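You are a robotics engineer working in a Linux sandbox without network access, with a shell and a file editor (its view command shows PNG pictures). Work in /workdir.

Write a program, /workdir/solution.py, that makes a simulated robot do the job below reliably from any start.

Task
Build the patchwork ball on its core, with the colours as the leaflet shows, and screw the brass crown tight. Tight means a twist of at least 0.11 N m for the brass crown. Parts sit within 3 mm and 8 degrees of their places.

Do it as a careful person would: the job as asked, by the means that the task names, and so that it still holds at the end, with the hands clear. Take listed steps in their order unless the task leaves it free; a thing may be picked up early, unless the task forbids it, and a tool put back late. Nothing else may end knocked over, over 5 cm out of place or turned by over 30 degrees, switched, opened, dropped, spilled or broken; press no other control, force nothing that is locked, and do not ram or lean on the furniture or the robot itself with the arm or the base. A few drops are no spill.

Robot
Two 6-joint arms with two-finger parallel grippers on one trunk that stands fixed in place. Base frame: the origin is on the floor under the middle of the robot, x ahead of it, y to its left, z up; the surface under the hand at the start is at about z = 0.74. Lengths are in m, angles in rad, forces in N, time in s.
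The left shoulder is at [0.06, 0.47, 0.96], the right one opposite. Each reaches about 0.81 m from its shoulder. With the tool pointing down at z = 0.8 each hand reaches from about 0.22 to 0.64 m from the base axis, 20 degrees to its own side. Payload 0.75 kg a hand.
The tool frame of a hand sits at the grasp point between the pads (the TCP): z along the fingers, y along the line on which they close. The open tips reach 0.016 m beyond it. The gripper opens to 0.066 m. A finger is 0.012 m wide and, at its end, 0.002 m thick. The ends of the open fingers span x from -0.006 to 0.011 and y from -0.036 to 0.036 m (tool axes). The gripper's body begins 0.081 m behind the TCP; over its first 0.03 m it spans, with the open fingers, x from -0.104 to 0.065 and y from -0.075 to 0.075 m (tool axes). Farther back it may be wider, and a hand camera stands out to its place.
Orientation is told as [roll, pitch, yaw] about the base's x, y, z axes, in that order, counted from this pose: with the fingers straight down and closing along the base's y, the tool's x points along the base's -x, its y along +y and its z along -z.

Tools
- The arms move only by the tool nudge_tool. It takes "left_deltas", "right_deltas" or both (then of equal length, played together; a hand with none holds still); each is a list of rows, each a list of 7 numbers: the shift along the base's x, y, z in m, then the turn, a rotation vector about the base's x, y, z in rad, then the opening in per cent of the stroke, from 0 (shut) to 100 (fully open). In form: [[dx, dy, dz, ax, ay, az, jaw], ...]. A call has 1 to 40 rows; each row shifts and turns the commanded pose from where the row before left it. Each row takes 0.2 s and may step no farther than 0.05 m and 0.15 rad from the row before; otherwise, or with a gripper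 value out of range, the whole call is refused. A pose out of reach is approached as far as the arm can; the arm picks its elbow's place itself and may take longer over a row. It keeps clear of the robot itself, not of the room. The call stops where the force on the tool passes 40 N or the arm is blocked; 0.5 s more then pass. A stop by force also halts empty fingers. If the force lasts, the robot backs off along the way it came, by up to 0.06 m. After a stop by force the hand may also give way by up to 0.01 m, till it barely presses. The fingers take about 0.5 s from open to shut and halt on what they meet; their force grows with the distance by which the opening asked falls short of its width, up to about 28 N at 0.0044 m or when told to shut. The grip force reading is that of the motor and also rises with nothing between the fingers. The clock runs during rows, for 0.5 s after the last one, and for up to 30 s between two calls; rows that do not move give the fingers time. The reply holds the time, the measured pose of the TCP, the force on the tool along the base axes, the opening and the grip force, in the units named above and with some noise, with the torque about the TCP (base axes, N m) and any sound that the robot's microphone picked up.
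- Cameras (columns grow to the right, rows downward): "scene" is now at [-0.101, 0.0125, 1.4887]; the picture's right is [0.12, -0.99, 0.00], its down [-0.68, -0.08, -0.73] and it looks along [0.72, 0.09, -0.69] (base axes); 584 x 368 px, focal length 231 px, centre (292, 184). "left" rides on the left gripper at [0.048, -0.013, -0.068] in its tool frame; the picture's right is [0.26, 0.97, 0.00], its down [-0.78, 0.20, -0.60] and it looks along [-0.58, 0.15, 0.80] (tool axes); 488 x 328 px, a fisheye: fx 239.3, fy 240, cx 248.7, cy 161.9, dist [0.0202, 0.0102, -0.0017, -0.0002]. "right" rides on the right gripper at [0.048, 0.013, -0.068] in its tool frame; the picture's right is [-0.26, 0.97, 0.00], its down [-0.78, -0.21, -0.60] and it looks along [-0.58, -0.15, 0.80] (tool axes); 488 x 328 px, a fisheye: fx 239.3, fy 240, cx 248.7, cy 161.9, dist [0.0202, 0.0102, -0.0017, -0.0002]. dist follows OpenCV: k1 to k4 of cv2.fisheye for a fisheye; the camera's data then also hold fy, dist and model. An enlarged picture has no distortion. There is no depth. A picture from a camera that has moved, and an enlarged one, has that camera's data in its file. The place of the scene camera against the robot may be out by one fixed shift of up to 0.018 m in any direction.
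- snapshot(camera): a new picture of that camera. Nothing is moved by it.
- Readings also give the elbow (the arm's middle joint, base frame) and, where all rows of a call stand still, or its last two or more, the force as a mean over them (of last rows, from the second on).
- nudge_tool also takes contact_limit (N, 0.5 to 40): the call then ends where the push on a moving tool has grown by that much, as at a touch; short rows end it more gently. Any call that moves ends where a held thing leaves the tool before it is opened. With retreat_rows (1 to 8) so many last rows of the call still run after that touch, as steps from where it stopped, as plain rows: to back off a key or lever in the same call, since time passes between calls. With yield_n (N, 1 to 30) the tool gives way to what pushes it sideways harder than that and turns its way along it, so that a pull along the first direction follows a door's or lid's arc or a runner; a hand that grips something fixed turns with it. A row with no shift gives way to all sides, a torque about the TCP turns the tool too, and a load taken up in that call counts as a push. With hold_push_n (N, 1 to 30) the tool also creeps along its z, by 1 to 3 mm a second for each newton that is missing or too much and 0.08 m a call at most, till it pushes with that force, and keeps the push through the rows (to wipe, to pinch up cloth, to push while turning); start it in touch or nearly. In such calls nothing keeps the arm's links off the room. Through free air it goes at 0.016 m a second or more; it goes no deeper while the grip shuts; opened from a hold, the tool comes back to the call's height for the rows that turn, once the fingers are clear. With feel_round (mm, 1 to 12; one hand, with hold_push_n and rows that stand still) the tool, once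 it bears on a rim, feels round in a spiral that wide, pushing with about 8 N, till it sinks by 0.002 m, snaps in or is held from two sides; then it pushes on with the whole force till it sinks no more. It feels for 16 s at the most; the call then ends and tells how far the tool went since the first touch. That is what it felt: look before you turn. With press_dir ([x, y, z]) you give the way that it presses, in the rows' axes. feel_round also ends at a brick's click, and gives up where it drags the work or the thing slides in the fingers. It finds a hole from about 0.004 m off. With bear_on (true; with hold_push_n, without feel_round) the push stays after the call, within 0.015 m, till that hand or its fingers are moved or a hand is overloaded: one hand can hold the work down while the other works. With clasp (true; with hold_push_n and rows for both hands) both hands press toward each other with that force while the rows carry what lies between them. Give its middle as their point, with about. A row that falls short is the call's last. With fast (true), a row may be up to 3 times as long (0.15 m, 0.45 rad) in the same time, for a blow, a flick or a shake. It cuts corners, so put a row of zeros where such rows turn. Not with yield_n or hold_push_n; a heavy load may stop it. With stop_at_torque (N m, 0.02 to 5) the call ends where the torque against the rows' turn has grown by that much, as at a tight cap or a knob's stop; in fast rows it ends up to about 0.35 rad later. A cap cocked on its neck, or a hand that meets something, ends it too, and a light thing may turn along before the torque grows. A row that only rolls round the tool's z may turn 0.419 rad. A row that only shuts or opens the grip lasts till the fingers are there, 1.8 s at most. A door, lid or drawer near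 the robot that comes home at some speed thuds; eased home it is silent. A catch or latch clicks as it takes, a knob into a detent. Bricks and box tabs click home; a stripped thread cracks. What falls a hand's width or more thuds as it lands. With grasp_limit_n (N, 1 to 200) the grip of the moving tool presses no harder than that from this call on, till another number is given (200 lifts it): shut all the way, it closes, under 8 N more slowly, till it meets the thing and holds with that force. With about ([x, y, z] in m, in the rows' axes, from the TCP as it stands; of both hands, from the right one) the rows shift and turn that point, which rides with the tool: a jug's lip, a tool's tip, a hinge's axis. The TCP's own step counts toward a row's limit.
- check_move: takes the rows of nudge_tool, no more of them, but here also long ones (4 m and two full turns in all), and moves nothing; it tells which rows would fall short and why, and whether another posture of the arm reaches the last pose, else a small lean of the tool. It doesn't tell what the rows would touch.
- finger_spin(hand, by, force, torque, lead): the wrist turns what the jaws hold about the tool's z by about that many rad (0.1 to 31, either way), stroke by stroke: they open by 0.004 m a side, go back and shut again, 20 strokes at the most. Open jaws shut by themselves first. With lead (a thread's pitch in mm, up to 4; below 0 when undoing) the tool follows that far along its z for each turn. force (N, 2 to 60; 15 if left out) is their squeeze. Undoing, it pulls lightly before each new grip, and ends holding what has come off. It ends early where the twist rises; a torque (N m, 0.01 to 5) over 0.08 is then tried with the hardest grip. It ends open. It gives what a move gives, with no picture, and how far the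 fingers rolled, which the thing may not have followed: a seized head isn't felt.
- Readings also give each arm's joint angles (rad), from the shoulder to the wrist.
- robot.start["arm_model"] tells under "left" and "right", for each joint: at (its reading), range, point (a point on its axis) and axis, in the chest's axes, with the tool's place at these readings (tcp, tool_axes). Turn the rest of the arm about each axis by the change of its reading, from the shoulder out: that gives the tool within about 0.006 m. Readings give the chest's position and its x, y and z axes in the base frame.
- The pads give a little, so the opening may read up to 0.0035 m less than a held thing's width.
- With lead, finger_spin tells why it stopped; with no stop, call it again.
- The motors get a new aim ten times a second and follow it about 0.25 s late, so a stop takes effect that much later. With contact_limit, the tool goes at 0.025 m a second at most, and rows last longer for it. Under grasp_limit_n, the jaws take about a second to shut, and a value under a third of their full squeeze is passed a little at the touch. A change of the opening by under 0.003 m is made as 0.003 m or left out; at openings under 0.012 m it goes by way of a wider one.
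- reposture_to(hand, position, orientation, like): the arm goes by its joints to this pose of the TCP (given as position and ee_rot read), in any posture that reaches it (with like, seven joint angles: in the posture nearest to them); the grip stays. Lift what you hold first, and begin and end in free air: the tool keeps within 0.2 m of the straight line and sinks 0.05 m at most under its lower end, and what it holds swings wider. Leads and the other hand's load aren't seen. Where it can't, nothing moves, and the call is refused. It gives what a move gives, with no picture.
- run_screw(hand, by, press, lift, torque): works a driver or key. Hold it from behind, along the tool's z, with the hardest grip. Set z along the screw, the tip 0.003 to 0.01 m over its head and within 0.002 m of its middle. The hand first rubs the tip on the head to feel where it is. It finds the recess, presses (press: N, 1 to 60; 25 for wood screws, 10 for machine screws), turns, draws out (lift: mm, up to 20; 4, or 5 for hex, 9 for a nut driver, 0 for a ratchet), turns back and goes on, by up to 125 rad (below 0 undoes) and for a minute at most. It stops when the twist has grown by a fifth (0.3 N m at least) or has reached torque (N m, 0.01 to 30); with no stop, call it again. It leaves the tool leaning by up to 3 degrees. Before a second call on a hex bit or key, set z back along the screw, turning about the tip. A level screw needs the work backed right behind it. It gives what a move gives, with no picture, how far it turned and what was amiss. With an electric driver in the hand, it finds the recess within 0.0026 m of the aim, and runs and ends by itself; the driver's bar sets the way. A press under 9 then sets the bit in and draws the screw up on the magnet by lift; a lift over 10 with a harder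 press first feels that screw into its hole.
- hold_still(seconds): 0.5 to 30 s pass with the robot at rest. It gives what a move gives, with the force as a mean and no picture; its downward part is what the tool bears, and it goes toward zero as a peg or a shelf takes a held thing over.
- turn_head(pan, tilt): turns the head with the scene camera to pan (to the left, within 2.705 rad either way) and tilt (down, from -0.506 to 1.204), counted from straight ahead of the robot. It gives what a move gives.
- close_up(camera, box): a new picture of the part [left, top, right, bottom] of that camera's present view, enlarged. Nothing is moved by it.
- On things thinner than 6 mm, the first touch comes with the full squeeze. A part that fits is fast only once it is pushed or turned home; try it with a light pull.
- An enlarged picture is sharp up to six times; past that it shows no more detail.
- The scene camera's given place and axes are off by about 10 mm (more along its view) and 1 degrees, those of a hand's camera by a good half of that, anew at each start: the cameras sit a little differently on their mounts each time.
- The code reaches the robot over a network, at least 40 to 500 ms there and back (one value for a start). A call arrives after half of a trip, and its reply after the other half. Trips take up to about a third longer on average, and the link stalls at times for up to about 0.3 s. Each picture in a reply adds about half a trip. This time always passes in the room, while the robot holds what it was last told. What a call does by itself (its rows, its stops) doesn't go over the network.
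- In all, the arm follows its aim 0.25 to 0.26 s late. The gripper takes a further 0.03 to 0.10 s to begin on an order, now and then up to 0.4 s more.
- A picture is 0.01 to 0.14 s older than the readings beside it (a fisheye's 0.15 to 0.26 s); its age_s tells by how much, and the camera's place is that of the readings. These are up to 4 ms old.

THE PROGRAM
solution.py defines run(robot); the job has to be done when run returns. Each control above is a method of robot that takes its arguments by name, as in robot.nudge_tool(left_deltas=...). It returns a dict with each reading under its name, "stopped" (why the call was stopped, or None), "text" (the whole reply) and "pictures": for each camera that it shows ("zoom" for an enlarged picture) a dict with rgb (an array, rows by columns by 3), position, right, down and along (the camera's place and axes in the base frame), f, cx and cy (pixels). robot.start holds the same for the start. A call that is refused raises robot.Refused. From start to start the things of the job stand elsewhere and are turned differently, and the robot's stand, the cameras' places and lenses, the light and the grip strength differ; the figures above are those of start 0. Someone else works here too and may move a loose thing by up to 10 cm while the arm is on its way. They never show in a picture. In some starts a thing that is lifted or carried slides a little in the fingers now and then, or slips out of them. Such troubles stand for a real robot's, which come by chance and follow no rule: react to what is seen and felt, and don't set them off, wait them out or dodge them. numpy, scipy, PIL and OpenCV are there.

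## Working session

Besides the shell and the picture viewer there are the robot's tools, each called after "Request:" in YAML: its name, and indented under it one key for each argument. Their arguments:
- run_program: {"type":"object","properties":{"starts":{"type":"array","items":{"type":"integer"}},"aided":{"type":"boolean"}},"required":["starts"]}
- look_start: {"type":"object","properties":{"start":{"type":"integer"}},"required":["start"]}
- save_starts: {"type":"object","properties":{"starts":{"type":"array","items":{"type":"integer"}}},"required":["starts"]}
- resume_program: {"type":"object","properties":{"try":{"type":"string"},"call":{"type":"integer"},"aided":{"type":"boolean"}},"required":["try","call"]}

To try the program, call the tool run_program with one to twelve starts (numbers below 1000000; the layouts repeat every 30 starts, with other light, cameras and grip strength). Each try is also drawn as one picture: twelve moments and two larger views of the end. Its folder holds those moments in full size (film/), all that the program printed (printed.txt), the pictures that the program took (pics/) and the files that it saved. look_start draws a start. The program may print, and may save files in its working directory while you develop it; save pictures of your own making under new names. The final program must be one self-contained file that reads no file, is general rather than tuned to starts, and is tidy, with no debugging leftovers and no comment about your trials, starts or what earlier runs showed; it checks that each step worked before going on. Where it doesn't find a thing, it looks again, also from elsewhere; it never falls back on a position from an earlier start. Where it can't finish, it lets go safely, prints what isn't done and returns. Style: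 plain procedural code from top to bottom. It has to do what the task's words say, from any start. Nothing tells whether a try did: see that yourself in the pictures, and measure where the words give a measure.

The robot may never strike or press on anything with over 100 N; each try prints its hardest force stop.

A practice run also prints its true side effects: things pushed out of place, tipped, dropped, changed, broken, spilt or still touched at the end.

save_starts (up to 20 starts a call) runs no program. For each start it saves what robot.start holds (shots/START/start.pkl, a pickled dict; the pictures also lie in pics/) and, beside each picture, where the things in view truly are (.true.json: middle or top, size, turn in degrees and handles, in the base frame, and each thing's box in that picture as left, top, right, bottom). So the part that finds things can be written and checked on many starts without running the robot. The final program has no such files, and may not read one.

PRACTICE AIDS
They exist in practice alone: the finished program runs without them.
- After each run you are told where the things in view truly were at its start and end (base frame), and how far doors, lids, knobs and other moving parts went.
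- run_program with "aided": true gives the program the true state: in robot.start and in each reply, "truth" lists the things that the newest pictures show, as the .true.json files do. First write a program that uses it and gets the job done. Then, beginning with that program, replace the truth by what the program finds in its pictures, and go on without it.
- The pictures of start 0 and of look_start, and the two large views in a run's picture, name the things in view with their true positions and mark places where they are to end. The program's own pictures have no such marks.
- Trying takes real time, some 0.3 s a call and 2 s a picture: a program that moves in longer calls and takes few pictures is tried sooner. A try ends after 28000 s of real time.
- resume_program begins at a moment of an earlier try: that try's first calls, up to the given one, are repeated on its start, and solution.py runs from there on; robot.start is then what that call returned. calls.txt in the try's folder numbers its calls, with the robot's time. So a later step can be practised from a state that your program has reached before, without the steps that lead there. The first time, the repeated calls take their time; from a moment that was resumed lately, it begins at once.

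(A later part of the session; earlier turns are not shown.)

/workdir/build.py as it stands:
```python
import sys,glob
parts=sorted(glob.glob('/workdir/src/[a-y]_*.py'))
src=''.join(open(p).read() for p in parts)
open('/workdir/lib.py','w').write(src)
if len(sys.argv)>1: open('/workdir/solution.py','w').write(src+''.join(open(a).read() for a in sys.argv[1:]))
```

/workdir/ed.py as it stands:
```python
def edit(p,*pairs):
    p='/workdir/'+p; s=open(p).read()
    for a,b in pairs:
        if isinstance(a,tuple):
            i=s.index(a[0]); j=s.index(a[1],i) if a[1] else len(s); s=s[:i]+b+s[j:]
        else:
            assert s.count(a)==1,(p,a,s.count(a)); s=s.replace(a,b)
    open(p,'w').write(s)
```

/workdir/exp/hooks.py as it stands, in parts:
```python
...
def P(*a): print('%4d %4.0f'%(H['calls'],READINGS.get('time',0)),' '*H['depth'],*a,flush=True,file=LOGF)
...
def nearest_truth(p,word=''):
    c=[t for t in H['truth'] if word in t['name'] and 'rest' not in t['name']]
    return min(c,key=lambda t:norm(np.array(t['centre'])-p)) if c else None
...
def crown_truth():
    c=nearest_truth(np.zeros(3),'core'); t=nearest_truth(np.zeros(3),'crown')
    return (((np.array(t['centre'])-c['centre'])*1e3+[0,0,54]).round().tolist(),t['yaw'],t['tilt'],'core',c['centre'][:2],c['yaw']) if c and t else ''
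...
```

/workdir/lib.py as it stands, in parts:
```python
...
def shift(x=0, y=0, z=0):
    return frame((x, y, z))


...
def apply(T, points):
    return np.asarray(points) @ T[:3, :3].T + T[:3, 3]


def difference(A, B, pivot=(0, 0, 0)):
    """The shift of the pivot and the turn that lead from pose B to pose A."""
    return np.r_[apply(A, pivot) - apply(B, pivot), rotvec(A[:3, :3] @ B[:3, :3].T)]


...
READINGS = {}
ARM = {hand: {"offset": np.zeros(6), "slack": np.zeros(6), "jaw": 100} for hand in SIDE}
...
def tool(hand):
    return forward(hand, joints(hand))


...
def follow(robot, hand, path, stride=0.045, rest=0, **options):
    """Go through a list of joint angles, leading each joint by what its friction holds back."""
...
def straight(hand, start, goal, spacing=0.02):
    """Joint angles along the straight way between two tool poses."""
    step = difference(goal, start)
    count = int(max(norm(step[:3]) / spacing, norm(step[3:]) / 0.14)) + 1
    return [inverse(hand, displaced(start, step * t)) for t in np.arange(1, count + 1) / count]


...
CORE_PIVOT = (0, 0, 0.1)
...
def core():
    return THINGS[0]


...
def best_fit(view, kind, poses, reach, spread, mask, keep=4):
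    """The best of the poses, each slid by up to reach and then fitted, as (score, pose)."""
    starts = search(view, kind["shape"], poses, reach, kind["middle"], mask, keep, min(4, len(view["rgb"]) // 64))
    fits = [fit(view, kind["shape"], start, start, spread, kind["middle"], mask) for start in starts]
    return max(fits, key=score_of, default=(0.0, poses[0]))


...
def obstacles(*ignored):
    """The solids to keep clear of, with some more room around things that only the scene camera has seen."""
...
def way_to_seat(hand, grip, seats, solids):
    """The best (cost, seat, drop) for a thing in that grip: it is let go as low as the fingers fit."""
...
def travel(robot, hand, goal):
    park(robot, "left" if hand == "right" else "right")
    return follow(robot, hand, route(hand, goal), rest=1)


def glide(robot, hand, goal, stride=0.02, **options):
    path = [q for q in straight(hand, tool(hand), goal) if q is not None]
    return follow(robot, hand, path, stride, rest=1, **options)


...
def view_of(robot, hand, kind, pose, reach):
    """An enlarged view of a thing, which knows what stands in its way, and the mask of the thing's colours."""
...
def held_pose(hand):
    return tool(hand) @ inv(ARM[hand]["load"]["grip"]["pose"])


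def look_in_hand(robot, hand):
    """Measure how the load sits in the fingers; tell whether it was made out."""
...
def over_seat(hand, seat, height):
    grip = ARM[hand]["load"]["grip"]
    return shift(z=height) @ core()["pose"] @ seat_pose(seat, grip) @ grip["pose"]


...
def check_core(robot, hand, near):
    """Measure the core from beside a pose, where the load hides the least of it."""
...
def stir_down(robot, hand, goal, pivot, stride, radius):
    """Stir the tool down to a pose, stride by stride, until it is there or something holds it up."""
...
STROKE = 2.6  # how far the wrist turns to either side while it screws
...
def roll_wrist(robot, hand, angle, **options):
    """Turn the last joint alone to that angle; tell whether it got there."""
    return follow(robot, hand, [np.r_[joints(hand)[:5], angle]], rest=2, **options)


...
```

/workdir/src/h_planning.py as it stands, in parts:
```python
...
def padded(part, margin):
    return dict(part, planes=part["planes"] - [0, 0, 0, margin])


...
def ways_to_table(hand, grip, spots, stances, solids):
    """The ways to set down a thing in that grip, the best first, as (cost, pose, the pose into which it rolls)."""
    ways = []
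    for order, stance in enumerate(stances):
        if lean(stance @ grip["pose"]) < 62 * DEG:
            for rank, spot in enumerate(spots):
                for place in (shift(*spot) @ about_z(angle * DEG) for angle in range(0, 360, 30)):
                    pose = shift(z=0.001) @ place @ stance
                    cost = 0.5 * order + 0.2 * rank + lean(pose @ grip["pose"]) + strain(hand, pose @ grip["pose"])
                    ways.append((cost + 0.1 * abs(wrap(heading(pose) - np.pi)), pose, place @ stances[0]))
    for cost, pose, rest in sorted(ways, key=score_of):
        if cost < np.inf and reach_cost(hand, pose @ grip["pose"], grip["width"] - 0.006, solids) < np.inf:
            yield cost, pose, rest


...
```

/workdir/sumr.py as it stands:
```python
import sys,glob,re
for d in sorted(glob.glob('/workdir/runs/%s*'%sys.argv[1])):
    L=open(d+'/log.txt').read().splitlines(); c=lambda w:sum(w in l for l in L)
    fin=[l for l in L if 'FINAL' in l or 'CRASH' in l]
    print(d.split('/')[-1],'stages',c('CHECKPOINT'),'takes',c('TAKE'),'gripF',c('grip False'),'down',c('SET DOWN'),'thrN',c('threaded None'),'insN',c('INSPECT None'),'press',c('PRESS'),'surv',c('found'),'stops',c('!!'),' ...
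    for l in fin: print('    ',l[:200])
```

```bash
cd /workdir && export OMP_NUM_THREADS=1 && python3 - <<'E'
from ed import edit
edit('src/h_planning.py',
 ("""    ways = []
    for order, stance in enumerate(stances):""","""    ways, solids = [], [padded(part, 0.008) for part in solids]
    for order, stance in enumerate(stances):"""))
E
python3 build.py && time (python3 mock.py "range(0,30,2)" > m0.txt & python3 mock.py "range(1,30,2)" > m1.txt; wait); cat m0.txt m1.txt | sort -n | sed 's/redL14\/12 //g; s/bluL14\/12 //g; s/creL14\/12 //g; s/[a-z]\{3\}[LR]0\/[23][0-9] //g' | cut -c1-200
```

```text
0 31s (bluL0) pullR24>44,0 pullR24>29,0 | bluL0/48 creL0/48 (rinR14) bluR45/22 (croL45) croL0/6
1 25s (croL0) pullL29>68,17 pullL34>59,6 pullL29>44,1 pullL24>29,0 | redL0/48 bluR29/18 creR25/34 croL0/6
2 30s (creR0) pullR25>48,-12 pullR24>36,-5 pullR24>28,0 | bluL24/12 creR30/12 (rinR24) redL20/34 (croL40) croL0/6
3 33s (creR0) pullR24>41,-7 pullR24>29,0 | redL0/48 bluL0/48 (rinR45) (bluR50*) redL24/30 (croL45) croL0/6
4 26s (croR0) (creR0) pullR30>45,-7 pullR24>32,-1 pullR24>29,0 | redL24/12 redL0/48 (bluL14) bluL24/60 croR0/6
5 25s pullR24>29,0 | redL24/12 (redL19) redL27/60 bluL25/12 (bluL30) bluL25/60 creL10/20 bluR35/24 (bluR25*) (croL50) croL0/6
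6 30s (bluR0) (redR0) pullL40>49,8 pullL24>34,4 pullL24>29,0 | redL0/48 bluL0/48 (rinR19) bluR34/18 creR10/26 (croL14) croL0/6
7 29s (redR0) pullR25>36,-2 pullR24>29,0 | redL0/48 creL0/48 (rinR30) creR15/26 (croL24) croL0/6
8 34s (redR0) (creR0) (redL0) pullL24>40,5 pullL24>29,0 | bluL0/48 (rinR19) bluL49/20 (creR49) (croL44) croL0/6
9 28s (croL0) (bluR0) pullL34>47,7 pullL24>33,1 pullR24>29,0 | bluL0/48 (rinR40) creR4/28 creR35/30 croL0/6
10 28s (bluR0) pullR24>29,0 | bluL24/12 creL0/48 rinR4/39 (bluR50*) (creR20) (croR44) croR0/6
11 25s (creR0) pullR29>50,-11 pullR24>35,-7 pullR24>27,0 | redL0/48 creL24/12 rinR4/39 creR5/26 (croL34) croL0/6
12 27s (bluR0) pullR34>44,-4 pullR24>29,0 | bluL0/48 creL0/48 creR39/30 (croR10) croR0/6
13 30s pullL24>29,0 | redL0/48 creR35/16 (rinR34) bluR5/26 creR25/34 (croL10) croL0/6
14 26s (bluR0) pullR29>43,-5 pullL24>29,0 | redL0/48 bluL0/48 rinR4/39 (creR40*) (croL30) croL0/6
15 33s (bluR0) (redL0) (creR5) pullL34>57,4 pullL25>42,3 pullL24>29,0 | creL0/48 (rinR24) croL0/6
16 32s (redL0) (bluR0) pullL24>38,1 pullL24>29,0 | bluL0/48 (rinR19) (croL34) croL0/6
17 27s (redL0) pullR24>32,0 pullR24>29,0 | bluL24/12 creL0/48 (rinR19) (bluL45*) (creR35) croL0/6
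18 27s pullR24>30,-2 pullR24>28,0 | redL10/20 bluL0/48 rinR4/39 (creR40) (croL45) croL0/6
19 35s (redL5) pullL29>42,4 pullL24>29,0 | bluL0/48 creL0/48 (rinR29) (bluL45*) (croL19) croL0/6
20 29s (bluL5) (creR0) pullL34>52,4 pullL24>36,0 pullL24>29,0 | creL0/48 rinR4/39 redR15/34 (croL24) croL0/6
21 36s (redL0) (bluR0) pullL29>45,7 pullL24>31,1 pullL24>29,0 | bluL24/12 creL0/48 (rinR25) (croL30) croL0/6
22 35s (creL0) pullL24>46,14 pullL24>33,7 pullL24>29,0 | redL0/48 creL0/48 (rinR19) (bluR30*) redL5/34 (croL40) croL0/6
23 26s (bluL0) pullL24>36,3 pullL24>29,0 | redL10/20 creL0/48 rinR4/39 creL45/30 (creR50*) (croL34) croL0/6
24 26s (bluR0) pullR25>39,-4 pullR24>29,0 | redL19/12 bluL0/48 (bluR45*) creR14/28 (creR40*) (croL24) croL0/6
25 27s pullR24>38,-5 pullR24>29,0 | redL24/12 (redL25) redL25/56 bluL30/12 (bluL45) bluL24/56 creL24/12 (redR40*) croR0/6
26 35s (creR0) pullL29>40,3 pullR24>29,0 | bluL24/12 bluL0/48 creL0/48 (rinR19) (bluR30) bluR5/26 creR5/26 (croL10) croL0/6
27 27s (redR35) (creL50*) (creL5) pullL34>56,2 pullL29>40,2 pullL24>29,0 | bluL24/12 creL0/48 bluR40/26 croL0/6
28 24s (creR0) (redR0) (croL0) pullR24>41,-11 pullR24>30,0 | redL19/12 redL0/48 bluL24/12 (bluL29) bluL27/56 (bluR40*) croL0/6
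29 33s pullR24>29,0 | redL10/20 bluL19/12 bluL0/48 (rinR24) (bluR45) creR5/28 (croL34) croL0/6
real	7m22.600s
user	13m49.708s
sys	0m1.191s
```

```bash
cd /workdir && python3 build.py exp/hooks.py
```

```text
(no output)
```

Request:
run_program:
  starts: [35,38,53,54,55,47]
  aided: true

```text
start 35: the program ran to its end; ended at 1430 s after 586 calls; force stops 0; side effects: none; picture: runs/051_start35/film.png
truly, at the start (base frame, m): ball core stand middle [0.439, -0.042, 0.81], turned 95.0 degrees; red ball segment middle [0.551, 0.219, 0.773], turned 172.0 degrees; blue ball segment middle [0.628, 0.127, 0.773], turned 172.0 degrees; cream ball segment middle [0.562, 0.298, 0.773], turned 172.0 degrees; red ball segment middle [0.651, 0.285, 0.773], turned 172.0 degrees; blue ball segment middle [0.64, 0.206, 0.773], turned 172.0 degrees; cream ball segment middle [0.539, 0.14, 0.773], turned 172.0 degrees; blue ball segment middle [0.669, -0.229, 0.761], turned -74.0 degrees; cream ball segment middle [0.618, -0.488, 0.761], turned 1.0 degrees; red ball segment middle [0.536, -0.159, 0.761], turned 159.0 degrees; blue ball segment middle [0.629, -0.092, 0.761], turned -18.0 degrees; cream ball segment middle [0.238, -0.323, 0.761], turned 171.0 degrees; red ball segment middle [0.408, -0.233, 0.761], turned -87.0 degrees; gold braid ring middle [0.556, -0.328, 0.768], turned -101.0 degrees; brass crown middle [0.641, 0.023, 0.756], turned 146.0 degrees; cream lantern panel middle [0.53, 0.835, 0.815], turned 0.0 degrees
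truly, at the end (base frame, m): ball core stand middle [0.279, 0.003, 0.81], turned 70.0 degrees; blue ball segment middle [0.267, -0.028, 0.797], turned -111.0 degrees; red ball segment middle [0.246, -0.002, 0.797], turned -170.0 degrees; cream ball segment middle [0.3, -0.022, 0.797], turned -51.0 degrees; blue ball segment middle [0.246, -0.002, 0.849], turned -170.0 degrees; cream ball segment middle [0.267, -0.027, 0.849], turned -111.0 degrees; red ball segment middle [0.258, 0.028, 0.849], turned 130.0 degrees; blue ball segment middle [0.312, 0.008, 0.849], turned 9.0 degrees; cream ball segment middle [0.291, 0.034, 0.849], turned 69.0 degrees; red ball segment middle [0.3, -0.022, 0.849], turned -50.0 degrees; gold braid ring middle [0.279, 0.003, 0.823], turned -61.0 degrees; brass crown middle [0.279, 0.003, 0.886], turned -155.0 degrees
The ball is built and its crown is tight.

start 38: the program ran to its end; ended at 1173 s after 587 calls; force stops 4, the hardest at 40 N; side effects: none; picture: runs/051_start38/film.png
truly, at the start (base frame, m): ball core stand middle [0.532, 0.125, 0.81], turned 63.0 degrees; red ball segment middle [0.377, 0.338, 0.773], turned -146.0 degrees; blue ball segment middle [0.496, 0.321, 0.773], turned -146.0 degrees; cream ball segment middle [0.332, 0.404, 0.773], turned -146.0 degrees; red ball segment middle [0.407, 0.454, 0.773], turned -146.0 degrees; blue ball segment middle [0.451, 0.388, 0.773], turned -146.0 degrees; cream ball segment middle [0.421, 0.271, 0.773], turned -146.0 degrees; blue ball segment middle [0.373, -0.29, 0.761], turned -27.0 degrees; cream ball segment middle [0.45, -0.047, 0.761], turned 90.0 degrees; red ball segment middle [0.328, -0.044, 0.761], turned 113.0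 degrees; blue ball segment middle [0.66, 0.046, 0.761], turned -2.0 degrees; cream ball segment middle [0.71, -0.131, 0.761], turned 55.0 degrees; red ball segment middle [0.368, 0.08, 0.761], turned -106.0 degrees; gold braid ring middle [0.591, -0.076, 0.768], turned -86.0 degrees; brass crown middle [0.686, 0.136, 0.756], turned -114.0 degrees; segment peg board middle [0.426, 0.37, 0.757], turned -56.0 degrees
truly, at the end (base frame, m): ball core stand middle [0.351, 0.067, 0.81], turned 90.0 degrees; red ball segment middle [0.351, 0.1, 0.797], turned 90.0 degrees; blue ball segment middle [0.379, 0.05, 0.797], turned -31.0 degrees; cream ball segment middle [0.379, 0.083, 0.797], turned 30.0 degrees; red ball segment middle [0.35, 0.034, 0.797], turned -91.0 degrees; blue ball segment middle [0.322, 0.084, 0.797], turned 150.0 degrees; cream ball segment middle [0.322, 0.051, 0.797], turned -150.0 degrees; blue ball segment middle [0.351, 0.034, 0.849], turned -91.0 degrees; cream ball segment middle [0.323, 0.083, 0.849], turned 150.0 degrees; red ball segment middle [0.323, 0.05, 0.849], turned -151.0 degrees; blue ball segment middle [0.351, 0.1, 0.849], turned 91.0 degrees; red ball segment middle [0.38, 0.083, 0.849], turned 28.0 degrees; gold braid ring middle [0.351, 0.067, 0.823], turned 37.0 degrees; brass crown middle [0.351, 0.067, 0.892], turned 135.0 degrees; segment peg board middle [0.42, 0.376, 0.757], turned -56.0 degrees; yellow fabric tile middle [0.42, -0.816, 0.752], turned -3.0 degrees
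Stopped: the crown part can't be found. Not yet fitted: crown.

start 53: the program ran to its end; ended at 1527 s after 621 calls; force stops 0; side effects: none; picture: runs/051_start53/film.png
truly, at the start (base frame, m): ball core stand middle [0.513, 0.076, 0.81], turned -26.0 degrees; red ball segment middle [0.494, 0.32, 0.773], turned 175.0 degrees; blue ball segment middle [0.577, 0.232, 0.773], turned 175.0 degrees; cream ball segment middle [0.502, 0.4, 0.773], turned 175.0 degrees; red ball segment middle [0.591, 0.392, 0.773], turned 175.0 degrees; blue ball segment middle [0.584, 0.312, 0.773], turned 175.0 degrees; cream ball segment middle [0.487, 0.241, 0.773], turned 175.0 degrees; blue ball segment middle [0.47, -0.404, 0.761], turned -28.0 degrees; cream ball segment middle [0.692, -0.107, 0.761], turned 101.0 degrees; red ball segment middle [0.463, -0.19, 0.761], turned -32.0 degrees; blue ball segment middle [0.364, 0.043, 0.761], turned -154.0 degrees; cream ball segment middle [0.68, 0.109, 0.761], turned 9.0 degrees; red ball segment middle [0.597, -0.277, 0.761], turned 178.0 degrees; gold braid ring middle [0.573, -0.086, 0.768], turned -92.0 degrees; brass crown middle [0.709, 0.254, 0.756], turned -163.0 degrees; segment peg board middle [0.553, 0.315, 0.757], turned -95.0 degrees
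truly, at the end (base frame, m): ball core stand middle [0.277, -0.006, 0.81], turned -38.0 degrees; red ball segment middle [0.246, -0.018, 0.797], turned -158.0 degrees; blue ball segment middle [0.272, -0.039, 0.797], turned -98.0 degrees; cream ball segment middle [0.251, 0.014, 0.797], turned 143.0 degrees; red ball segment middle [0.308, 0.006, 0.797], turned 22.0 degrees; blue ball segment middle [0.282, 0.027, 0.797], turned 83.0 degrees; cream ball segment middle [0.303, -0.027, 0.797], turned -36.0 degrees; blue ball segment middle [0.246, -0.019, 0.849], turned -158.0 degrees; cream ball segment middle [0.282, 0.026, 0.849], turned 81.0 degrees; red ball segment middle [0.252, 0.014, 0.849], turned 140.0 degrees; blue ball segment middle [0.308, 0.006, 0.849], turned 21.0 degrees; cream ball segment middle [0.272, -0.039, 0.849], turned -98.0 degrees; red ball segment middle [0.303, -0.026, 0.849], turned -39.0 degrees; gold braid ring middle [0.276, -0.006, 0.823], turned -39.0 degrees; brass crown middle [0.277, -0.006, 0.886], turned -20.0 degrees
The ball is built and its crown is tight.

start 54: the program ran to its end; ended at 1271 s after 603 calls; force stops 0; side effects: none; picture: runs/051_start54/film.png
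truly, at the start (base frame, m): ball core stand middle [0.546, -0.017, 0.81], turned 68.0 degrees; red ball segment middle [0.431, 0.205, 0.773], turned 176.0 degrees; blue ball segment middle [0.514, 0.118, 0.773], turned 176.0 degrees; cream ball segment middle [0.437, 0.285, 0.773], turned 176.0 degrees; red ball segment middle [0.526, 0.278, 0.773], turned 176.0 degrees; blue ball segment middle [0.52, 0.198, 0.773], turned 176.0 degrees; cream ball segment middle [0.424, 0.125, 0.773], turned 176.0 degrees; blue ball segment middle [0.374, -0.049, 0.761], turned -81.0 degrees; cream ball segment middle [0.697, -0.144, 0.761], turned 96.0 degrees; red ball segment middle [0.517, -0.169, 0.761], turned -15.0 degrees; blue ball segment middle [0.778, -0.41, 0.761], turned 164.0 degrees; cream ball segment middle [0.669, -0.4, 0.761], turned -86.0 degrees; red ball segment middle [0.337, -0.298, 0.761], turned 144.0 degrees; gold braid ring middle [0.64, -0.256, 0.768], turned -82.0 degrees; brass crown middle [0.645, 0.159, 0.756], turned 105.0 degrees; segment peg board middle [0.489, 0.2, 0.757], turned -94.0 degrees
truly, at the end (base frame, m): ball core stand middle [0.285, 0.01, 0.81], turned 43.0 degrees; red ball segment middle [0.317, 0.0, 0.797], turned -17.0 degrees; blue ball segment middle [0.309, 0.033, 0.797], turned 44.0 degrees; cream ball segment middle [0.293, -0.023, 0.797], turned -77.0 degrees; red ball segment middle [0.254, 0.019, 0.797], turned 164.0 degrees; blue ball segment middle [0.261, -0.013, 0.797], turned -136.0 degrees; cream ball segment middle [0.278, 0.042, 0.797], turned 102.0 degrees; blue ball segment middle [0.316, 0.0, 0.849], turned -18.0 degrees; cream ball segment middle [0.26, -0.012, 0.849], turned -138.0 degrees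; red ball segment middle [0.292, -0.022, 0.849], turned -77.0 degrees; blue ball segment middle [0.254, 0.02, 0.849], turned 161.0 degrees; cream ball segment middle [0.309, 0.032, 0.849], turned 41.0 degrees; red ball segment middle [0.278, 0.042, 0.849], turned 101.0 degrees; gold braid ring middle [0.285, 0.01, 0.823], turned 109.0 degrees; brass crown middle [0.285, 0.01, 0.886], turned 37.0 degrees
The ball is built and its crown is tight.

start 55: the program ran to its end; ended at 1326 s after 612 calls; force stops 0; side effects: none; picture: runs/051_start55/film.png
truly, at the start (base frame, m): ball core stand middle [0.508, -0.142, 0.81], turned -101.0 degrees; red ball segment middle [0.545, 0.108, 0.773], turned 165.0 degrees; blue ball segment middle [0.611, 0.007, 0.773], turned 165.0 degrees; cream ball segment middle [0.566, 0.185, 0.773], turned 165.0 degrees; red ball segment middle [0.653, 0.162, 0.773], turned 165.0 degrees; blue ball segment middle [0.632, 0.085, 0.773], turned 165.0 degrees; cream ball segment middle [0.524, 0.031, 0.773], turned 165.0 degrees; blue ball segment middle [0.326, -0.562, 0.761], turned -152.0 degrees; cream ball segment middle [0.535, -0.517, 0.761], turned -167.0 degrees; red ball segment middle [0.683, -0.191, 0.761], turned 110.0 degrees; blue ball segment middle [0.47, -0.349, 0.761], turned -67.0 degrees; cream ball segment middle [0.626, -0.516, 0.761], turned 124.0 degrees; red ball segment middle [0.322, -0.371, 0.761], turned 55.0 degrees; gold braid ring middle [0.595, -0.401, 0.768], turned -89.0 degrees; brass crown middle [0.598, -0.282, 0.756], turned -38.0 degrees; cream lantern panel middle [0.53, 0.735, 0.815], turned 0.0 degrees
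truly, at the end (base frame, m): ball core stand middle [0.278, 0.001, 0.81], turned -109.0 degrees; red ball segment middle [0.311, 0.008, 0.797], turned 11.0 degrees; blue ball segment middle [0.267, -0.03, 0.797], turned -109.0 degrees; cream ball segment middle [0.257, 0.026, 0.797], turned 132.0 degrees; red ball segment middle [0.246, -0.005, 0.797], turned -168.0 degrees; blue ball segment middle [0.289, 0.033, 0.797], turned 70.0 degrees; cream ball segment middle [0.3, -0.024, 0.797], turned -49.0 degrees; blue ball segment middle [0.311, 0.007, 0.849], turned 10.0 degrees; cream ball segment middle [0.29, 0.032, 0.849], turned 70.0 degrees; red ball segment middle [0.299, -0.024, 0.849], turned -50.0 degrees; blue ball segment middle [0.246, -0.005, 0.849], turned -170.0 degrees; cream ball segment middle [0.266, -0.03, 0.849], turned -111.0 degrees; red ball segment middle [0.257, 0.026, 0.849], turned 130.0 degrees; gold braid ring middle [0.279, 0.001, 0.823], turned -15.0 degrees; brass crown middle [0.278, 0.001, 0.886], turned 126.0 degrees; cream lantern panel middle [0.53, 0.735, 0.815], turned 0.0 degrees
The ball is built and its crown is tight.

start 47: the program ran to its end; ended at 1311 s after 603 calls; force stops 0; side effects: none; picture: runs/051_start47/film.png
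truly, at the start (base frame, m): ball core stand middle [0.472, -0.031, 0.81], turned -2.0 degrees; red ball segment middle [0.529, 0.264, 0.773], turned 171.0 degrees; blue ball segment middle [0.605, 0.17, 0.773], turned 171.0 degrees; cream ball segment middle [0.542, 0.343, 0.773], turned 171.0 degrees; red ball segment middle [0.631, 0.328, 0.773], turned 171.0 degrees; blue ball segment middle [0.618, 0.249, 0.773], turned 171.0 degrees; cream ball segment middle [0.516, 0.185, 0.773], turned 171.0 degrees; blue ball segment middle [0.396, -0.146, 0.761], turned 86.0 degrees; cream ball segment middle [0.419, -0.242, 0.761], turned -15.0 degrees; red ball segment middle [0.324, 0.04, 0.761], turned -72.0 degrees; blue ball segment middle [0.625, 0.012, 0.761], turned 140.0 degrees; cream ball segment middle [0.641, -0.104, 0.761], turned -162.0 degrees; red ball segment middle [0.535, -0.374, 0.761], turned 16.0 degrees; gold braid ring middle [0.67, -0.219, 0.768], turned -103.0 degrees; brass crown middle [0.373, 0.201, 0.756], turned -20.0 degrees; ring rest middle [0.67, -0.219, 0.752], turned -103.0 degrees
truly, at the end (base frame, m): ball core stand middle [0.304, 0.002, 0.81], turned -10.0 degrees; red ball segment middle [0.282, -0.024, 0.797], turned -131.0 degrees; blue ball segment middle [0.316, -0.029, 0.797], turned -69.0 degrees; cream ball segment middle [0.271, 0.008, 0.797], turned 169.0 degrees; red ball segment middle [0.325, 0.027, 0.797], turned 50.0 degrees; blue ball segment middle [0.292, 0.033, 0.797], turned 109.0 degrees; cream ball segment middle [0.337, -0.003, 0.797], turned -9.0 degrees; blue ball segment middle [0.283, -0.023, 0.849], turned -129.0 degrees; cream ball segment middle [0.293, 0.033, 0.849], turned 108.0 degrees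; red ball segment middle [0.272, 0.008, 0.849], turned 170.0 degrees; blue ball segment middle [0.326, 0.027, 0.849], turned 50.0 degrees; cream ball segment middle [0.315, -0.029, 0.849], turned -70.0 degrees; red ball segment middle [0.337, -0.004, 0.849], turned -10.0 degrees; gold braid ring middle [0.304, 0.003, 0.823], turned -87.0 degrees; brass crown middle [0.304, 0.002, 0.886], turned -12.0 degrees
The ball is built and its crown is tight.
```

```bash
cd /workdir && python3 sumr.py 051 && awk '/CHECKPOINT 14/{n++} n>=1' runs/051_start38/log.txt | grep -v MISSING | cut -c1-230 | head -60
```

```text
051_start35 stages 14 takes 19 gripF 1 down 3 thrN 0 insN 0 press 0 surv 1 stops 1 moved 4 The ball is built and its crown is tight.
      586 1430  FINAL b+1 c+0 r+0 b-1 c-1 r+0 c-1 r+0 b+0 c-1 r+0 b-1 ([0.0, 0.0, 130.0], -155.0, 0, 'core', [0.279, 0.003], 70.0) cpu 99
051_start38 stages 14 takes 25 gripF 1 down 8 thrN 1 insN 0 press 0 surv 13 stops 6 moved 4 Stopped: the crown part can't be found. Not yet fitted: crown.
      587 1172  FINAL r+0 b+0 c+0 r-1 b-1 c+0 b+1 c+0 r-1 b-1 c-2 r-2 ([0.0, 0.0, 136.0], 135.0, 0, 'core', [0.351, 0.067], 90.0) cpu 119
051_start47 stages 14 takes 20 gripF 0 down 4 thrN 0 insN 0 press 0 surv 1 stops 1 moved 1 The ball is built and its crown is tight.
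      603 1311  FINAL c+1 r+0 b-1 c-1 r-1 b+1 r+0 b+0 c-2 r+0 b+1 c+0 ([0.0, 0.0, 130.0], -12.0, 0, 'core', [0.304, 0.002], -10.0) cpu 108
051_start53 stages 14 takes 24 gripF 2 down 5 thrN 1 insN 0 press 0 surv 3 stops 2 moved 3 The ball is built and its crown is tight.
      621 1527  FINAL c+2 r+0 b+1 c+1 r+0 b+0 r-1 b-1 c-1 r-2 b+0 c+0 ([0.0, 0.0, 130.0], -20.0, 0, 'core', [0.277, -0.006], -38.0) cpu 110
051_start54 stages 14 takes 22 gripF 1 down 4 thrN 0 insN 0 press 0 surv 1 stops 1 moved 4 The ball is built and its crown is tight.
      603 1271  FINAL b+1 c-1 r+1 b+1 c+0 r+0 c-2 r-2 b-2 c-1 r+0 b-1 ([0.0, 0.0, 130.0], 37.0, 0, 'core', [0.285, 0.01], 43.0) cpu 104
051_start55 stages 14 takes 21 gripF 0 down 5 thrN 1 insN 0 press 1 surv 3 stops 1 moved 3 The ball is built and its crown is tight.
      612 1326  FINAL b+0 c+0 r+0 b-1 c+1 r+1 c-2 r-1 b-1 c-1 r-1 b-1 ([0.0, 0.0, 130.0], 126.0, 0, 'core', [0.278, 0.001], -109.0) cpu 130
 503 1055  CHECKPOINT 14
 503 1055  MAKE WAY
 503 1055   TAKE crown left at [681.2 137.4 753.1] lean 43 cost 0.0 q [-0.6  1.1  0.9  0.5  0.4 -0.7]
 505 1062    #124 look_at n3 0.58 [ 0.7 -2.1  1.1] [  0.4  -0.7 -12.3] err [-4.  -0.7  0.3] lean 43
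 505 1062   grip False w 41.7/27.0
 505 1062  MAKE WAY
 505 1062   TAKE crown left at [682.  135.3 754.3] lean 44 cost 0.0 q [-0.4  1.1  0.9 -0.5  0.4 -2.5]
 507 1068    #125 look_at n3 0.56 [0.6 1.5 0.5] [ 0.8 -0.6  1.4] err [-3.4  0.8  0.8] lean 43
 509 1071    settle [-0.5 -1.8  0.1] 0 [-0.5 -1.8  0.1] 0.3
 511 1074   grip True w 26.5/27.0
 513 1076   #126 look_in_hand n1 0.50 [ 1.2 -0.3  0.7] [0.7 0.8 0.8] err [-3.8  0.6  1. ] lean 43
 513 1076   #127 look_in_hand n44 0.50 [1.2 0.7 0.6] [-17.3   0.7   1. ] err [-3.8  0.6  1. ] lean 43
 513 1076   SET DOWN
 518 1089    #128 look_at n3 0.55 [ 0.4 -0.1 -1.5] [-0.8 -0.6  1.4] err [-3.6 -0.4  0.4] lean 45
 518 1089  TAKE crown left at [333.5 174.6 754.4] lean 1 cost 0.0 q [-0.8  0.5  1.9 -0.   0.7  0.2]
 520 1093   #129 look_at n3 0.58 [-1.3  1.6 -0.7] [ 1.4  0.9 -1.9] err [-4.8  1.2 -0.3] lean 1
 523 1098   settle [-0.2  2.1 -1.1] 1 [-0.3  0.5  0.3] 0.3
 525 1100  grip True w 26.5/27.0
 527 1102  #130 look_in_hand n1 0.61 [ 0.5  0.2 -1.6] [ 0.1 -1.3 -0.3] err [-4.6  1.   1. ] lean 1
 527 1102  THREAD
 529 1105   #131 check_core n1 0.61 [0.4 1.6 2.3] [-0.1 -0.   1.2] err [-4.6  0.4  2.3] lean 0
 531 1107   #132 look_in_hand n1 0.58 [ 0.   0.  -0.1] [-0.1 -0.2  0.2] err [-3.4  0.5  1.4] lean 1
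 535 1115   ~~ moved ball core stand [0.303, -0.01, 0.81] [0.305, -0.007, 0.81] 84.0 0 hand 0.10
 535 1119   stirred 1.0,-1.1|11(2) 1.1,0.5|6(2) 0.1,-0.9|4(1) 2.6,3.4|-1(-3)
 536 1119   #133 look_in_hand n1 0.59 [-0.1 -0.1  0.2] [ 0.6 -1.1  0.1] err [-3.7  0.6  1.5] lean 2
 538 1121   !! nudge_tool [('stopped', 'stopped in row 5 (left hand): the force on the tool passed its limit at 40 N (the readings are from after the stop); the commanded pose is now the measured one')]
 539 1123   #134 check_core n1 0.33 [ 6.9 -8.9 -0.2] [0.  0.  0.1] err [  3.3 -34.6  -1.2] lean 6
 539 1123   REFIND CORE
 540 1123    !! nudge_tool [('stopped', 'stopped in row 7 (left hand): the force on the tool passed its limit at 40 N (the readings are from after the stop); the commanded pose is now the measured one')]
 547 1126    #135 refind_core n3 0.60 [25.6 44.2 -1.9] [ 0.4 -0.2 14.1] err [ 13.    3.3 -22.6] lean 10
 547 1126   refound [324.2  34.8] [0.311, 0.031, 0.833]
 547 1126  threaded None
 547 1126  SET DOWN
 548 1126   !! nudge_tool [('stopped', 'stopped in row 6 (left hand): the force on the tool passed its limit at 40 N (the readings are from after the stop); the commanded pose is now the measured one')]
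 549 1132   !! nudge_tool [('stopped', 'stopped in row 4 (left hand): the force on the tool passed its limit at 40 N (the readings are from after the stop); the commanded pose is now the measured one')]
 550 1133   ~~ moved ball core stand [0.348, 0.064, 0.813] [0.351, 0.067, 0.81] 90.0 0 hand 0.11
 552 1136   #136 look_at n3 0.29 [8.  6.5 0.1] [-0.1  1.2 19.6] err [-3.  -1.2 12.5] lean 11
 552 1136   any way ['0.00']
 554 1139  #137 look_at n3 0.45 [22.  31.4 -5.1] [ 2.1 -2.6 -8.3] err [-5.7 -1.4 -5.1] lean 15
 587 1172  WITHDRAW None
 587 1172  FINAL r+0 b+0 c+0 r-1 b-1 c+0 b+1 c+0 r-1 b-1 c-2 r-2 ([0.0, 0.0, 136.0], 135.0, 0, 'core', [0.351, 0.067], 90.0) cpu 119
 587 1172  END
```

```bash
cd /workdir && for r in 051_start35 051_start47 051_start53 051_start54 051_start55 047_start1; do echo $r; awk '/CHECKPOINT 14/{n++} n>=1' runs/$r/log.txt | awk '/THREAD/{n++} n>=1' | grep -v "settle\|^.*#.*regrip_crown\|WITHD\|FINAL\|END" | sed 's/ [bcr][+-][0-9]//g; s/the commanded pose is now the measured one//' | cut -c1-190 | cut -c11- | awk 'NR>2 && (NR<9 || /tighten|!!/)'; done
```

```text
051_start35
  #117 look_in_hand n1 0.56 [-0.   0.   0.3] [-0.   0.4 -0.1] err [0.6 0.1 0.2] lean 2
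  stirred -1.5,-1.4|10(-1) -2.5,-0.2|10(-2) -1.1,0.0|8(-3) -0.2,-1.4|5(0) -0.3,-0.9|4(0) -0.5,-0.8|4(0)
  #118 look_in_hand n1 0.56 [-0.   0.   0.1] [ 0.2  0.1 -0.7] err [ 0.1 -0.4  0.4] lean 1
  #119 check_core n1 0.69 [-0.1 -0.3  0.6] [ 0.1 -0.1 -0.1] err [ 0.9 -0.   0.6] lean 1
  #120 look_in_hand n1 0.57 [ 0.   0.  -0.1] [ 0.  -0.1 -0.4] err [0.2 0.6 0.8] lean 1
  stirred -1.5,-1.6|14(0) -2.1,0.7|9(-2) -0.6,1.6|8(-2) -0.5,-1.4|6(-1) 0.2,0.0|3(-0) 0.1,-1.0|4(0) -0.5,-0.2|1(1)
 !! nudge_tool [('stopped', 'stopped in row 6 (left hand): the torque grew by the amount asked; ')]
 tighten True [0.09, 0.12, 0.14, 0.13, 0.36, 0.39] ([0.0, 0.0, 130.0], -155.0, 0, 'core', [0.279, 0.003], 70.0)
051_start47
  #127 look_in_hand n1 0.54 [-0.   0.   0.1] [0.  0.  0.8] err [-4.1  3.   0.3] lean 1
  stirred 1.7,-1.0|11(3) 0.9,0.7|4(0) 1.3,0.3|3(2) -0.9,0.1|-0(5)
  #128 look_in_hand n1 0.55 [-0.   0.   0.1] [-0.1 -0.8 -0.9] err [-4.3  1.7  0.8] lean 2
 threaded (0, 5)
 stroke True q5 2.59 Tz 0.07 [2.9, -8.7, 6.7] ([0.0, 0.0, 135.0], -152.0, 0, 'core', [0.305, -0.003], -4.0)
 regrip 5.1 [301.9  -0.8]
 !! nudge_tool [('stopped', 'stopped in row 29 (left hand): the torque grew by the amount asked; ')]
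 tighten True [0.14, 0.13, 0.14, 0.11, 0.37, 0.42] ([0.0, 0.0, 130.0], -12.0, 0, 'core', [0.304, 0.002], -10.0)
051_start53
  #129 look_in_hand n1 0.59 [-0.1 -0.   0.2] [ 0.2 -0.3  0.1] err [3.6 3.1 1.4] lean 0
  stirred 1.1,1.0|10(2) 1.1,0.9|4(0) -0.6,-2.4|4(4) 0.6,-0.3|1(2)
  #130 look_in_hand n1 0.59 [ 0.  0. -0.] [0.  0.  0.3] err [4.  2.4 1.3] lean 1
 threaded (0, 7)
 stroke True q5 2.59 Tz 0.16 [4.0, -9.6, 5.3] ([0.0, 0.0, 136.0], -123.0, 0, 'core', [0.282, -0.009], -28.0)
 regrip 5.6 [285.6  -7. ]
 !! nudge_tool [('stopped', 'stopped in row 33 (left hand): the torque grew by the amount asked; ')]
 tighten True [0.15, 0.14, 0.11, 0.1, 0.32, 0.4, 0.39] ([0.0, 0.0, 130.0], -20.0, 0, 'core', [0.277, -0.006], -38.0)
051_start54
  #121 look_in_hand n1 0.56 [ 0.1  0.1 -0. ] [-0.3  0.   0.3] err [ 0.4 -1.6  1.1] lean 2
  stirred -1.7,-0.9|10(-1) -1.6,-0.9|8(-1) -1.6,0.4|7(-0) 0.4,-0.9|7(-1) -0.1,-0.4|4(-2) 0.1,-1.3|3(-0)
  #122 look_in_hand n1 0.57 [ 0.3 -0.   0.1] [ 0.2  3.3 -0.1] err [ 0.6 -1.4  0.4] lean 1
  #123 check_core n1 0.66 [-0.2  0.   1.4] [ 0. -0.  0.] err [ 0.7 -1.6  1.4] lean 3
  #124 look_in_hand n1 0.56 [0.  0.  0.1] [-0.   0.1 -0. ] err [ 1.1 -1.5  0.8] lean 2
  stirred -0.4,-2.9|16(3) -1.3,-1.9|12(-0) -0.5,0.6|6(0) 0.2,-1.1|5(0) -1.5,-1.1|3(1) -0.1,0.2|-1(5)
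 !! nudge_tool [('stopped', 'stopped in row 3 (left hand): the torque grew by the amount asked; ')]
 tighten True [0.06, 0.11, 0.14, 0.11, 0.31, 0.34, 0.37] ([0.0, 0.0, 130.0], 37.0, 0, 'core', [0.285, 0.01], 43.0)
051_start55
  #121 look_in_hand n1 0.60 [ 0.1  0.1 -0.1] [-0.3 -0.1  0.5] err [ 5.7 -0.6  2.1] lean 1
  stirred -0.6,1.9|16(3) 0.9,-0.1|10(2) 0.7,-1.1|8(1) 0.5,0.1|6(2) 1.0,-0.9|3(0) -0.1,-0.1|-0(4)
  #122 look_in_hand n1 0.61 [-0.1  0.   0.1] [-0.6 -0.4 -0.2] err [ 5.5 -0.9  1.9] lean 2
 threaded (0, 6)
 stroke True q5 2.60 Tz 0.11 [-2.5, -4.4, 2.7] ([0.0, 0.0, 136.0], 155.0, 0, 'core', [0.282, 0.0], -100.0)
 regrip 6.6 [287.5  -0.8]
 !! nudge_tool [('stopped', 'stopped in row 12 (right hand): the torque grew by the amount asked; ')]
 tighten True [0.12, 0.13, 0.12, 0.12, 0.18, 0.32, 0.28, 0.39] ([0.0, 0.0, 130.0], 126.0, 0, 'core', [0.278, 0.001], -109.0)
047_start1
  #125 look_in_hand n1 0.58 [-0.1  0.  -0.1] [ 0.  -0.3  0.2] err [-0.4 -3.   3.1] lean 1
  stirred -0.4,-1.0|11(-2) 0.9,-2.5|8(-1) -0.1,0.2|6(-2) -0.2,-0.8|7(0) -0.8,-0.0|4(-1) 0.8,1.6|3(1) 1.5,-0.0|3(1)
  #126 look_in_hand n1 0.59 [ 0. -0.  0.] [0.1 0.1 0.2] err [-1.3 -4.7  2.1] lean 2
  #127 check_core n1 0.57 [0.2 0.7 3.1] [-0.1  0.1 -0.6] err [-1.4 -3.6  3.1] lean 1
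  #128 look_in_hand n1 0.58 [-0.  0. -0.] [-0.  -0.1  0.3] err [-1.3 -4.4  2.3] lean 1
  stirred 0.5,-1.0|10(-1) 1.7,-1.2|8(-1) 0.6,-1.8|7(-2) 0.8,0.9|6(-1) 0.3,0.0|4(-1) 1.1,0.6|3(4) 0.1,-0.4|1(1)
 !! nudge_tool [('stopped', 'stopped in row 13 (right hand): the torque grew by the amount asked; ')]
 tighten True [0.1, 0.1, 0.11, 0.13, 0.25, 0.26, 0.29, 0.33] ([0.0, 0.0, 130.0], 89.0, 0, 'core', [0.287, -0.011], 115.0)
```

```bash
cd /workdir && cat > exp/x47.py <<'E'
RESUME='/workdir/runs/051_start38/state14.pkl'
def pull(robot,h,seat,tag,up=0.012):
    T0=tool(h); f0=READINGS[h+'_wrist_force']
    follow(robot,h,straight(h,T0,shift(z=up)@T0),0.004,rest=3); T1=tool(h); f1=READINGS[h+'_wrist_force']
    kind,pose=core()['kind'],core()['pose']; view,_=view_of(robot,h,kind,pose,0.01); H['quiet']=1
    score,p=best_fit(view,kind,[pose,shift(z=.006)@pose],0.008,[.005,.005,.008,.03,.03,.02],None,2); H['quiet']=0
    c=nearest_truth(np.zeros(3),'core')
    P('PULL',tag,up,'rise',difference(T1,T0)[:3]*1e3,'f',f0,f1,'ball %.2f'%score,difference(p,pose,CORE_PIVOT)[:3]*1e3,'gap %.1f'%((held_pose(h)[2,3]-apply(p,(0,0,.13))[2])*1e3),'true',c['centre'],c['tilt'],crown_truth()[0])
    glide(robot,h,T0,0.004); P(' back',difference(tool(h),T0)[:3]*1e3,READINGS[h+'_wrist_force'],crown_truth())
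def thread_on(robot,h,seats):
    thing=ARM[h]['load']; _,seat,drop=way_to_seat(h,thing['grip'],seats,obstacles())
    check_core(robot,h,over_seat(h,seat,seat['entry']+.03)); travel(robot,h,over_seat(h,seat,seat['entry']+.02)); look_in_hand(robot,h)
    mouth=apply(inv(thing['grip']['pose']),seat['hole'])
    glide(robot,h,shift(.004)@over_seat(h,seat,.017),.006); stir_down(robot,h,shift(.005)@over_seat(h,seat,.007),mouth,.003,.0005)
    P('on tip',crown_truth()); pull(robot,h,seat,'tip',.008); pull(robot,h,seat,'tip',.012)
    glide(robot,h,over_seat(h,seat,.017),.006); stir_down(robot,h,over_seat(h,seat,.006),mouth,.003,.003)
    P('on',crown_truth()); pull(robot,h,seat,'on',.008); pull(robot,h,seat,'on',.012); pull(robot,h,seat,'on',.016)
    roll_wrist(robot,h,STROKE,stop_at_torque=.1); pull(robot,h,seat,'turned',.008); pull(robot,h,seat,'turned',.012)
    raise SystemExit
E
python3 build.py exp/hooks.py exp/x47.py
```

```text
(no output)
```

Request:
resume_program:
  try: "051_start38"
  call: 503
  aided: true

```text
start 38: the program ran to its end; ended at 1174 s after 60 calls; force stops 0; side effects: ball crown is still touched; picture: runs/052_start38/film.png
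truly, at the start (base frame, m): ball core stand middle [0.532, 0.125, 0.81], turned 63.0 degrees; red ball segment middle [0.377, 0.338, 0.773], turned -146.0 degrees; blue ball segment middle [0.496, 0.321, 0.773], turned -146.0 degrees; cream ball segment middle [0.332, 0.404, 0.773], turned -146.0 degrees; red ball segment middle [0.407, 0.454, 0.773], turned -146.0 degrees; blue ball segment middle [0.451, 0.388, 0.773], turned -146.0 degrees; cream ball segment middle [0.421, 0.271, 0.773], turned -146.0 degrees; blue ball segment middle [0.373, -0.29, 0.761], turned -27.0 degrees; cream ball segment middle [0.45, -0.047, 0.761], turned 90.0 degrees; red ball segment middle [0.328, -0.044, 0.761], turned 113.0 degrees; blue ball segment middle [0.66, 0.046, 0.761], turned -2.0 degrees; cream ball segment middle [0.71, -0.131, 0.761], turned 55.0 degrees; red ball segment middle [0.368, 0.08, 0.761], turned -106.0 degrees; gold braid ring middle [0.591, -0.076, 0.768], turned -86.0 degrees; brass crown middle [0.686, 0.136, 0.756], turned -114.0 degrees; segment peg board middle [0.426, 0.37, 0.757], turned -56.0 degrees
truly, at the end (base frame, m): ball core stand middle [0.303, -0.01, 0.81], turned 80.0 degrees; red ball segment middle [0.309, 0.022, 0.797], turned 79.0 degrees; blue ball segment middle [0.328, -0.031, 0.797], turned -40.0 degrees; cream ball segment middle [0.334, 0.001, 0.797], turned 20.0 degrees; red ball segment middle [0.297, -0.043, 0.797], turned -100.0 degrees; blue ball segment middle [0.278, 0.012, 0.797], turned 139.0 degrees; cream ball segment middle [0.272, -0.021, 0.797], turned -159.0 degrees; blue ball segment middle [0.297, -0.043, 0.849], turned -101.0 degrees; cream ball segment middle [0.278, 0.012, 0.849], turned 139.0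 degrees; red ball segment middle [0.272, -0.022, 0.849], turned -161.0 degrees; blue ball segment middle [0.308, 0.023, 0.849], turned 80.0 degrees; cream ball segment middle [0.328, -0.032, 0.849], turned -40.0 degrees; red ball segment middle [0.334, 0.0, 0.849], turned 19.0 degrees; gold braid ring middle [0.303, -0.011, 0.823], turned 27.0 degrees; brass crown middle [0.303, -0.013, 0.899], turned -58.0 degrees; ring rest middle [0.592, -0.076, 0.752], turned -86.0 degrees
```

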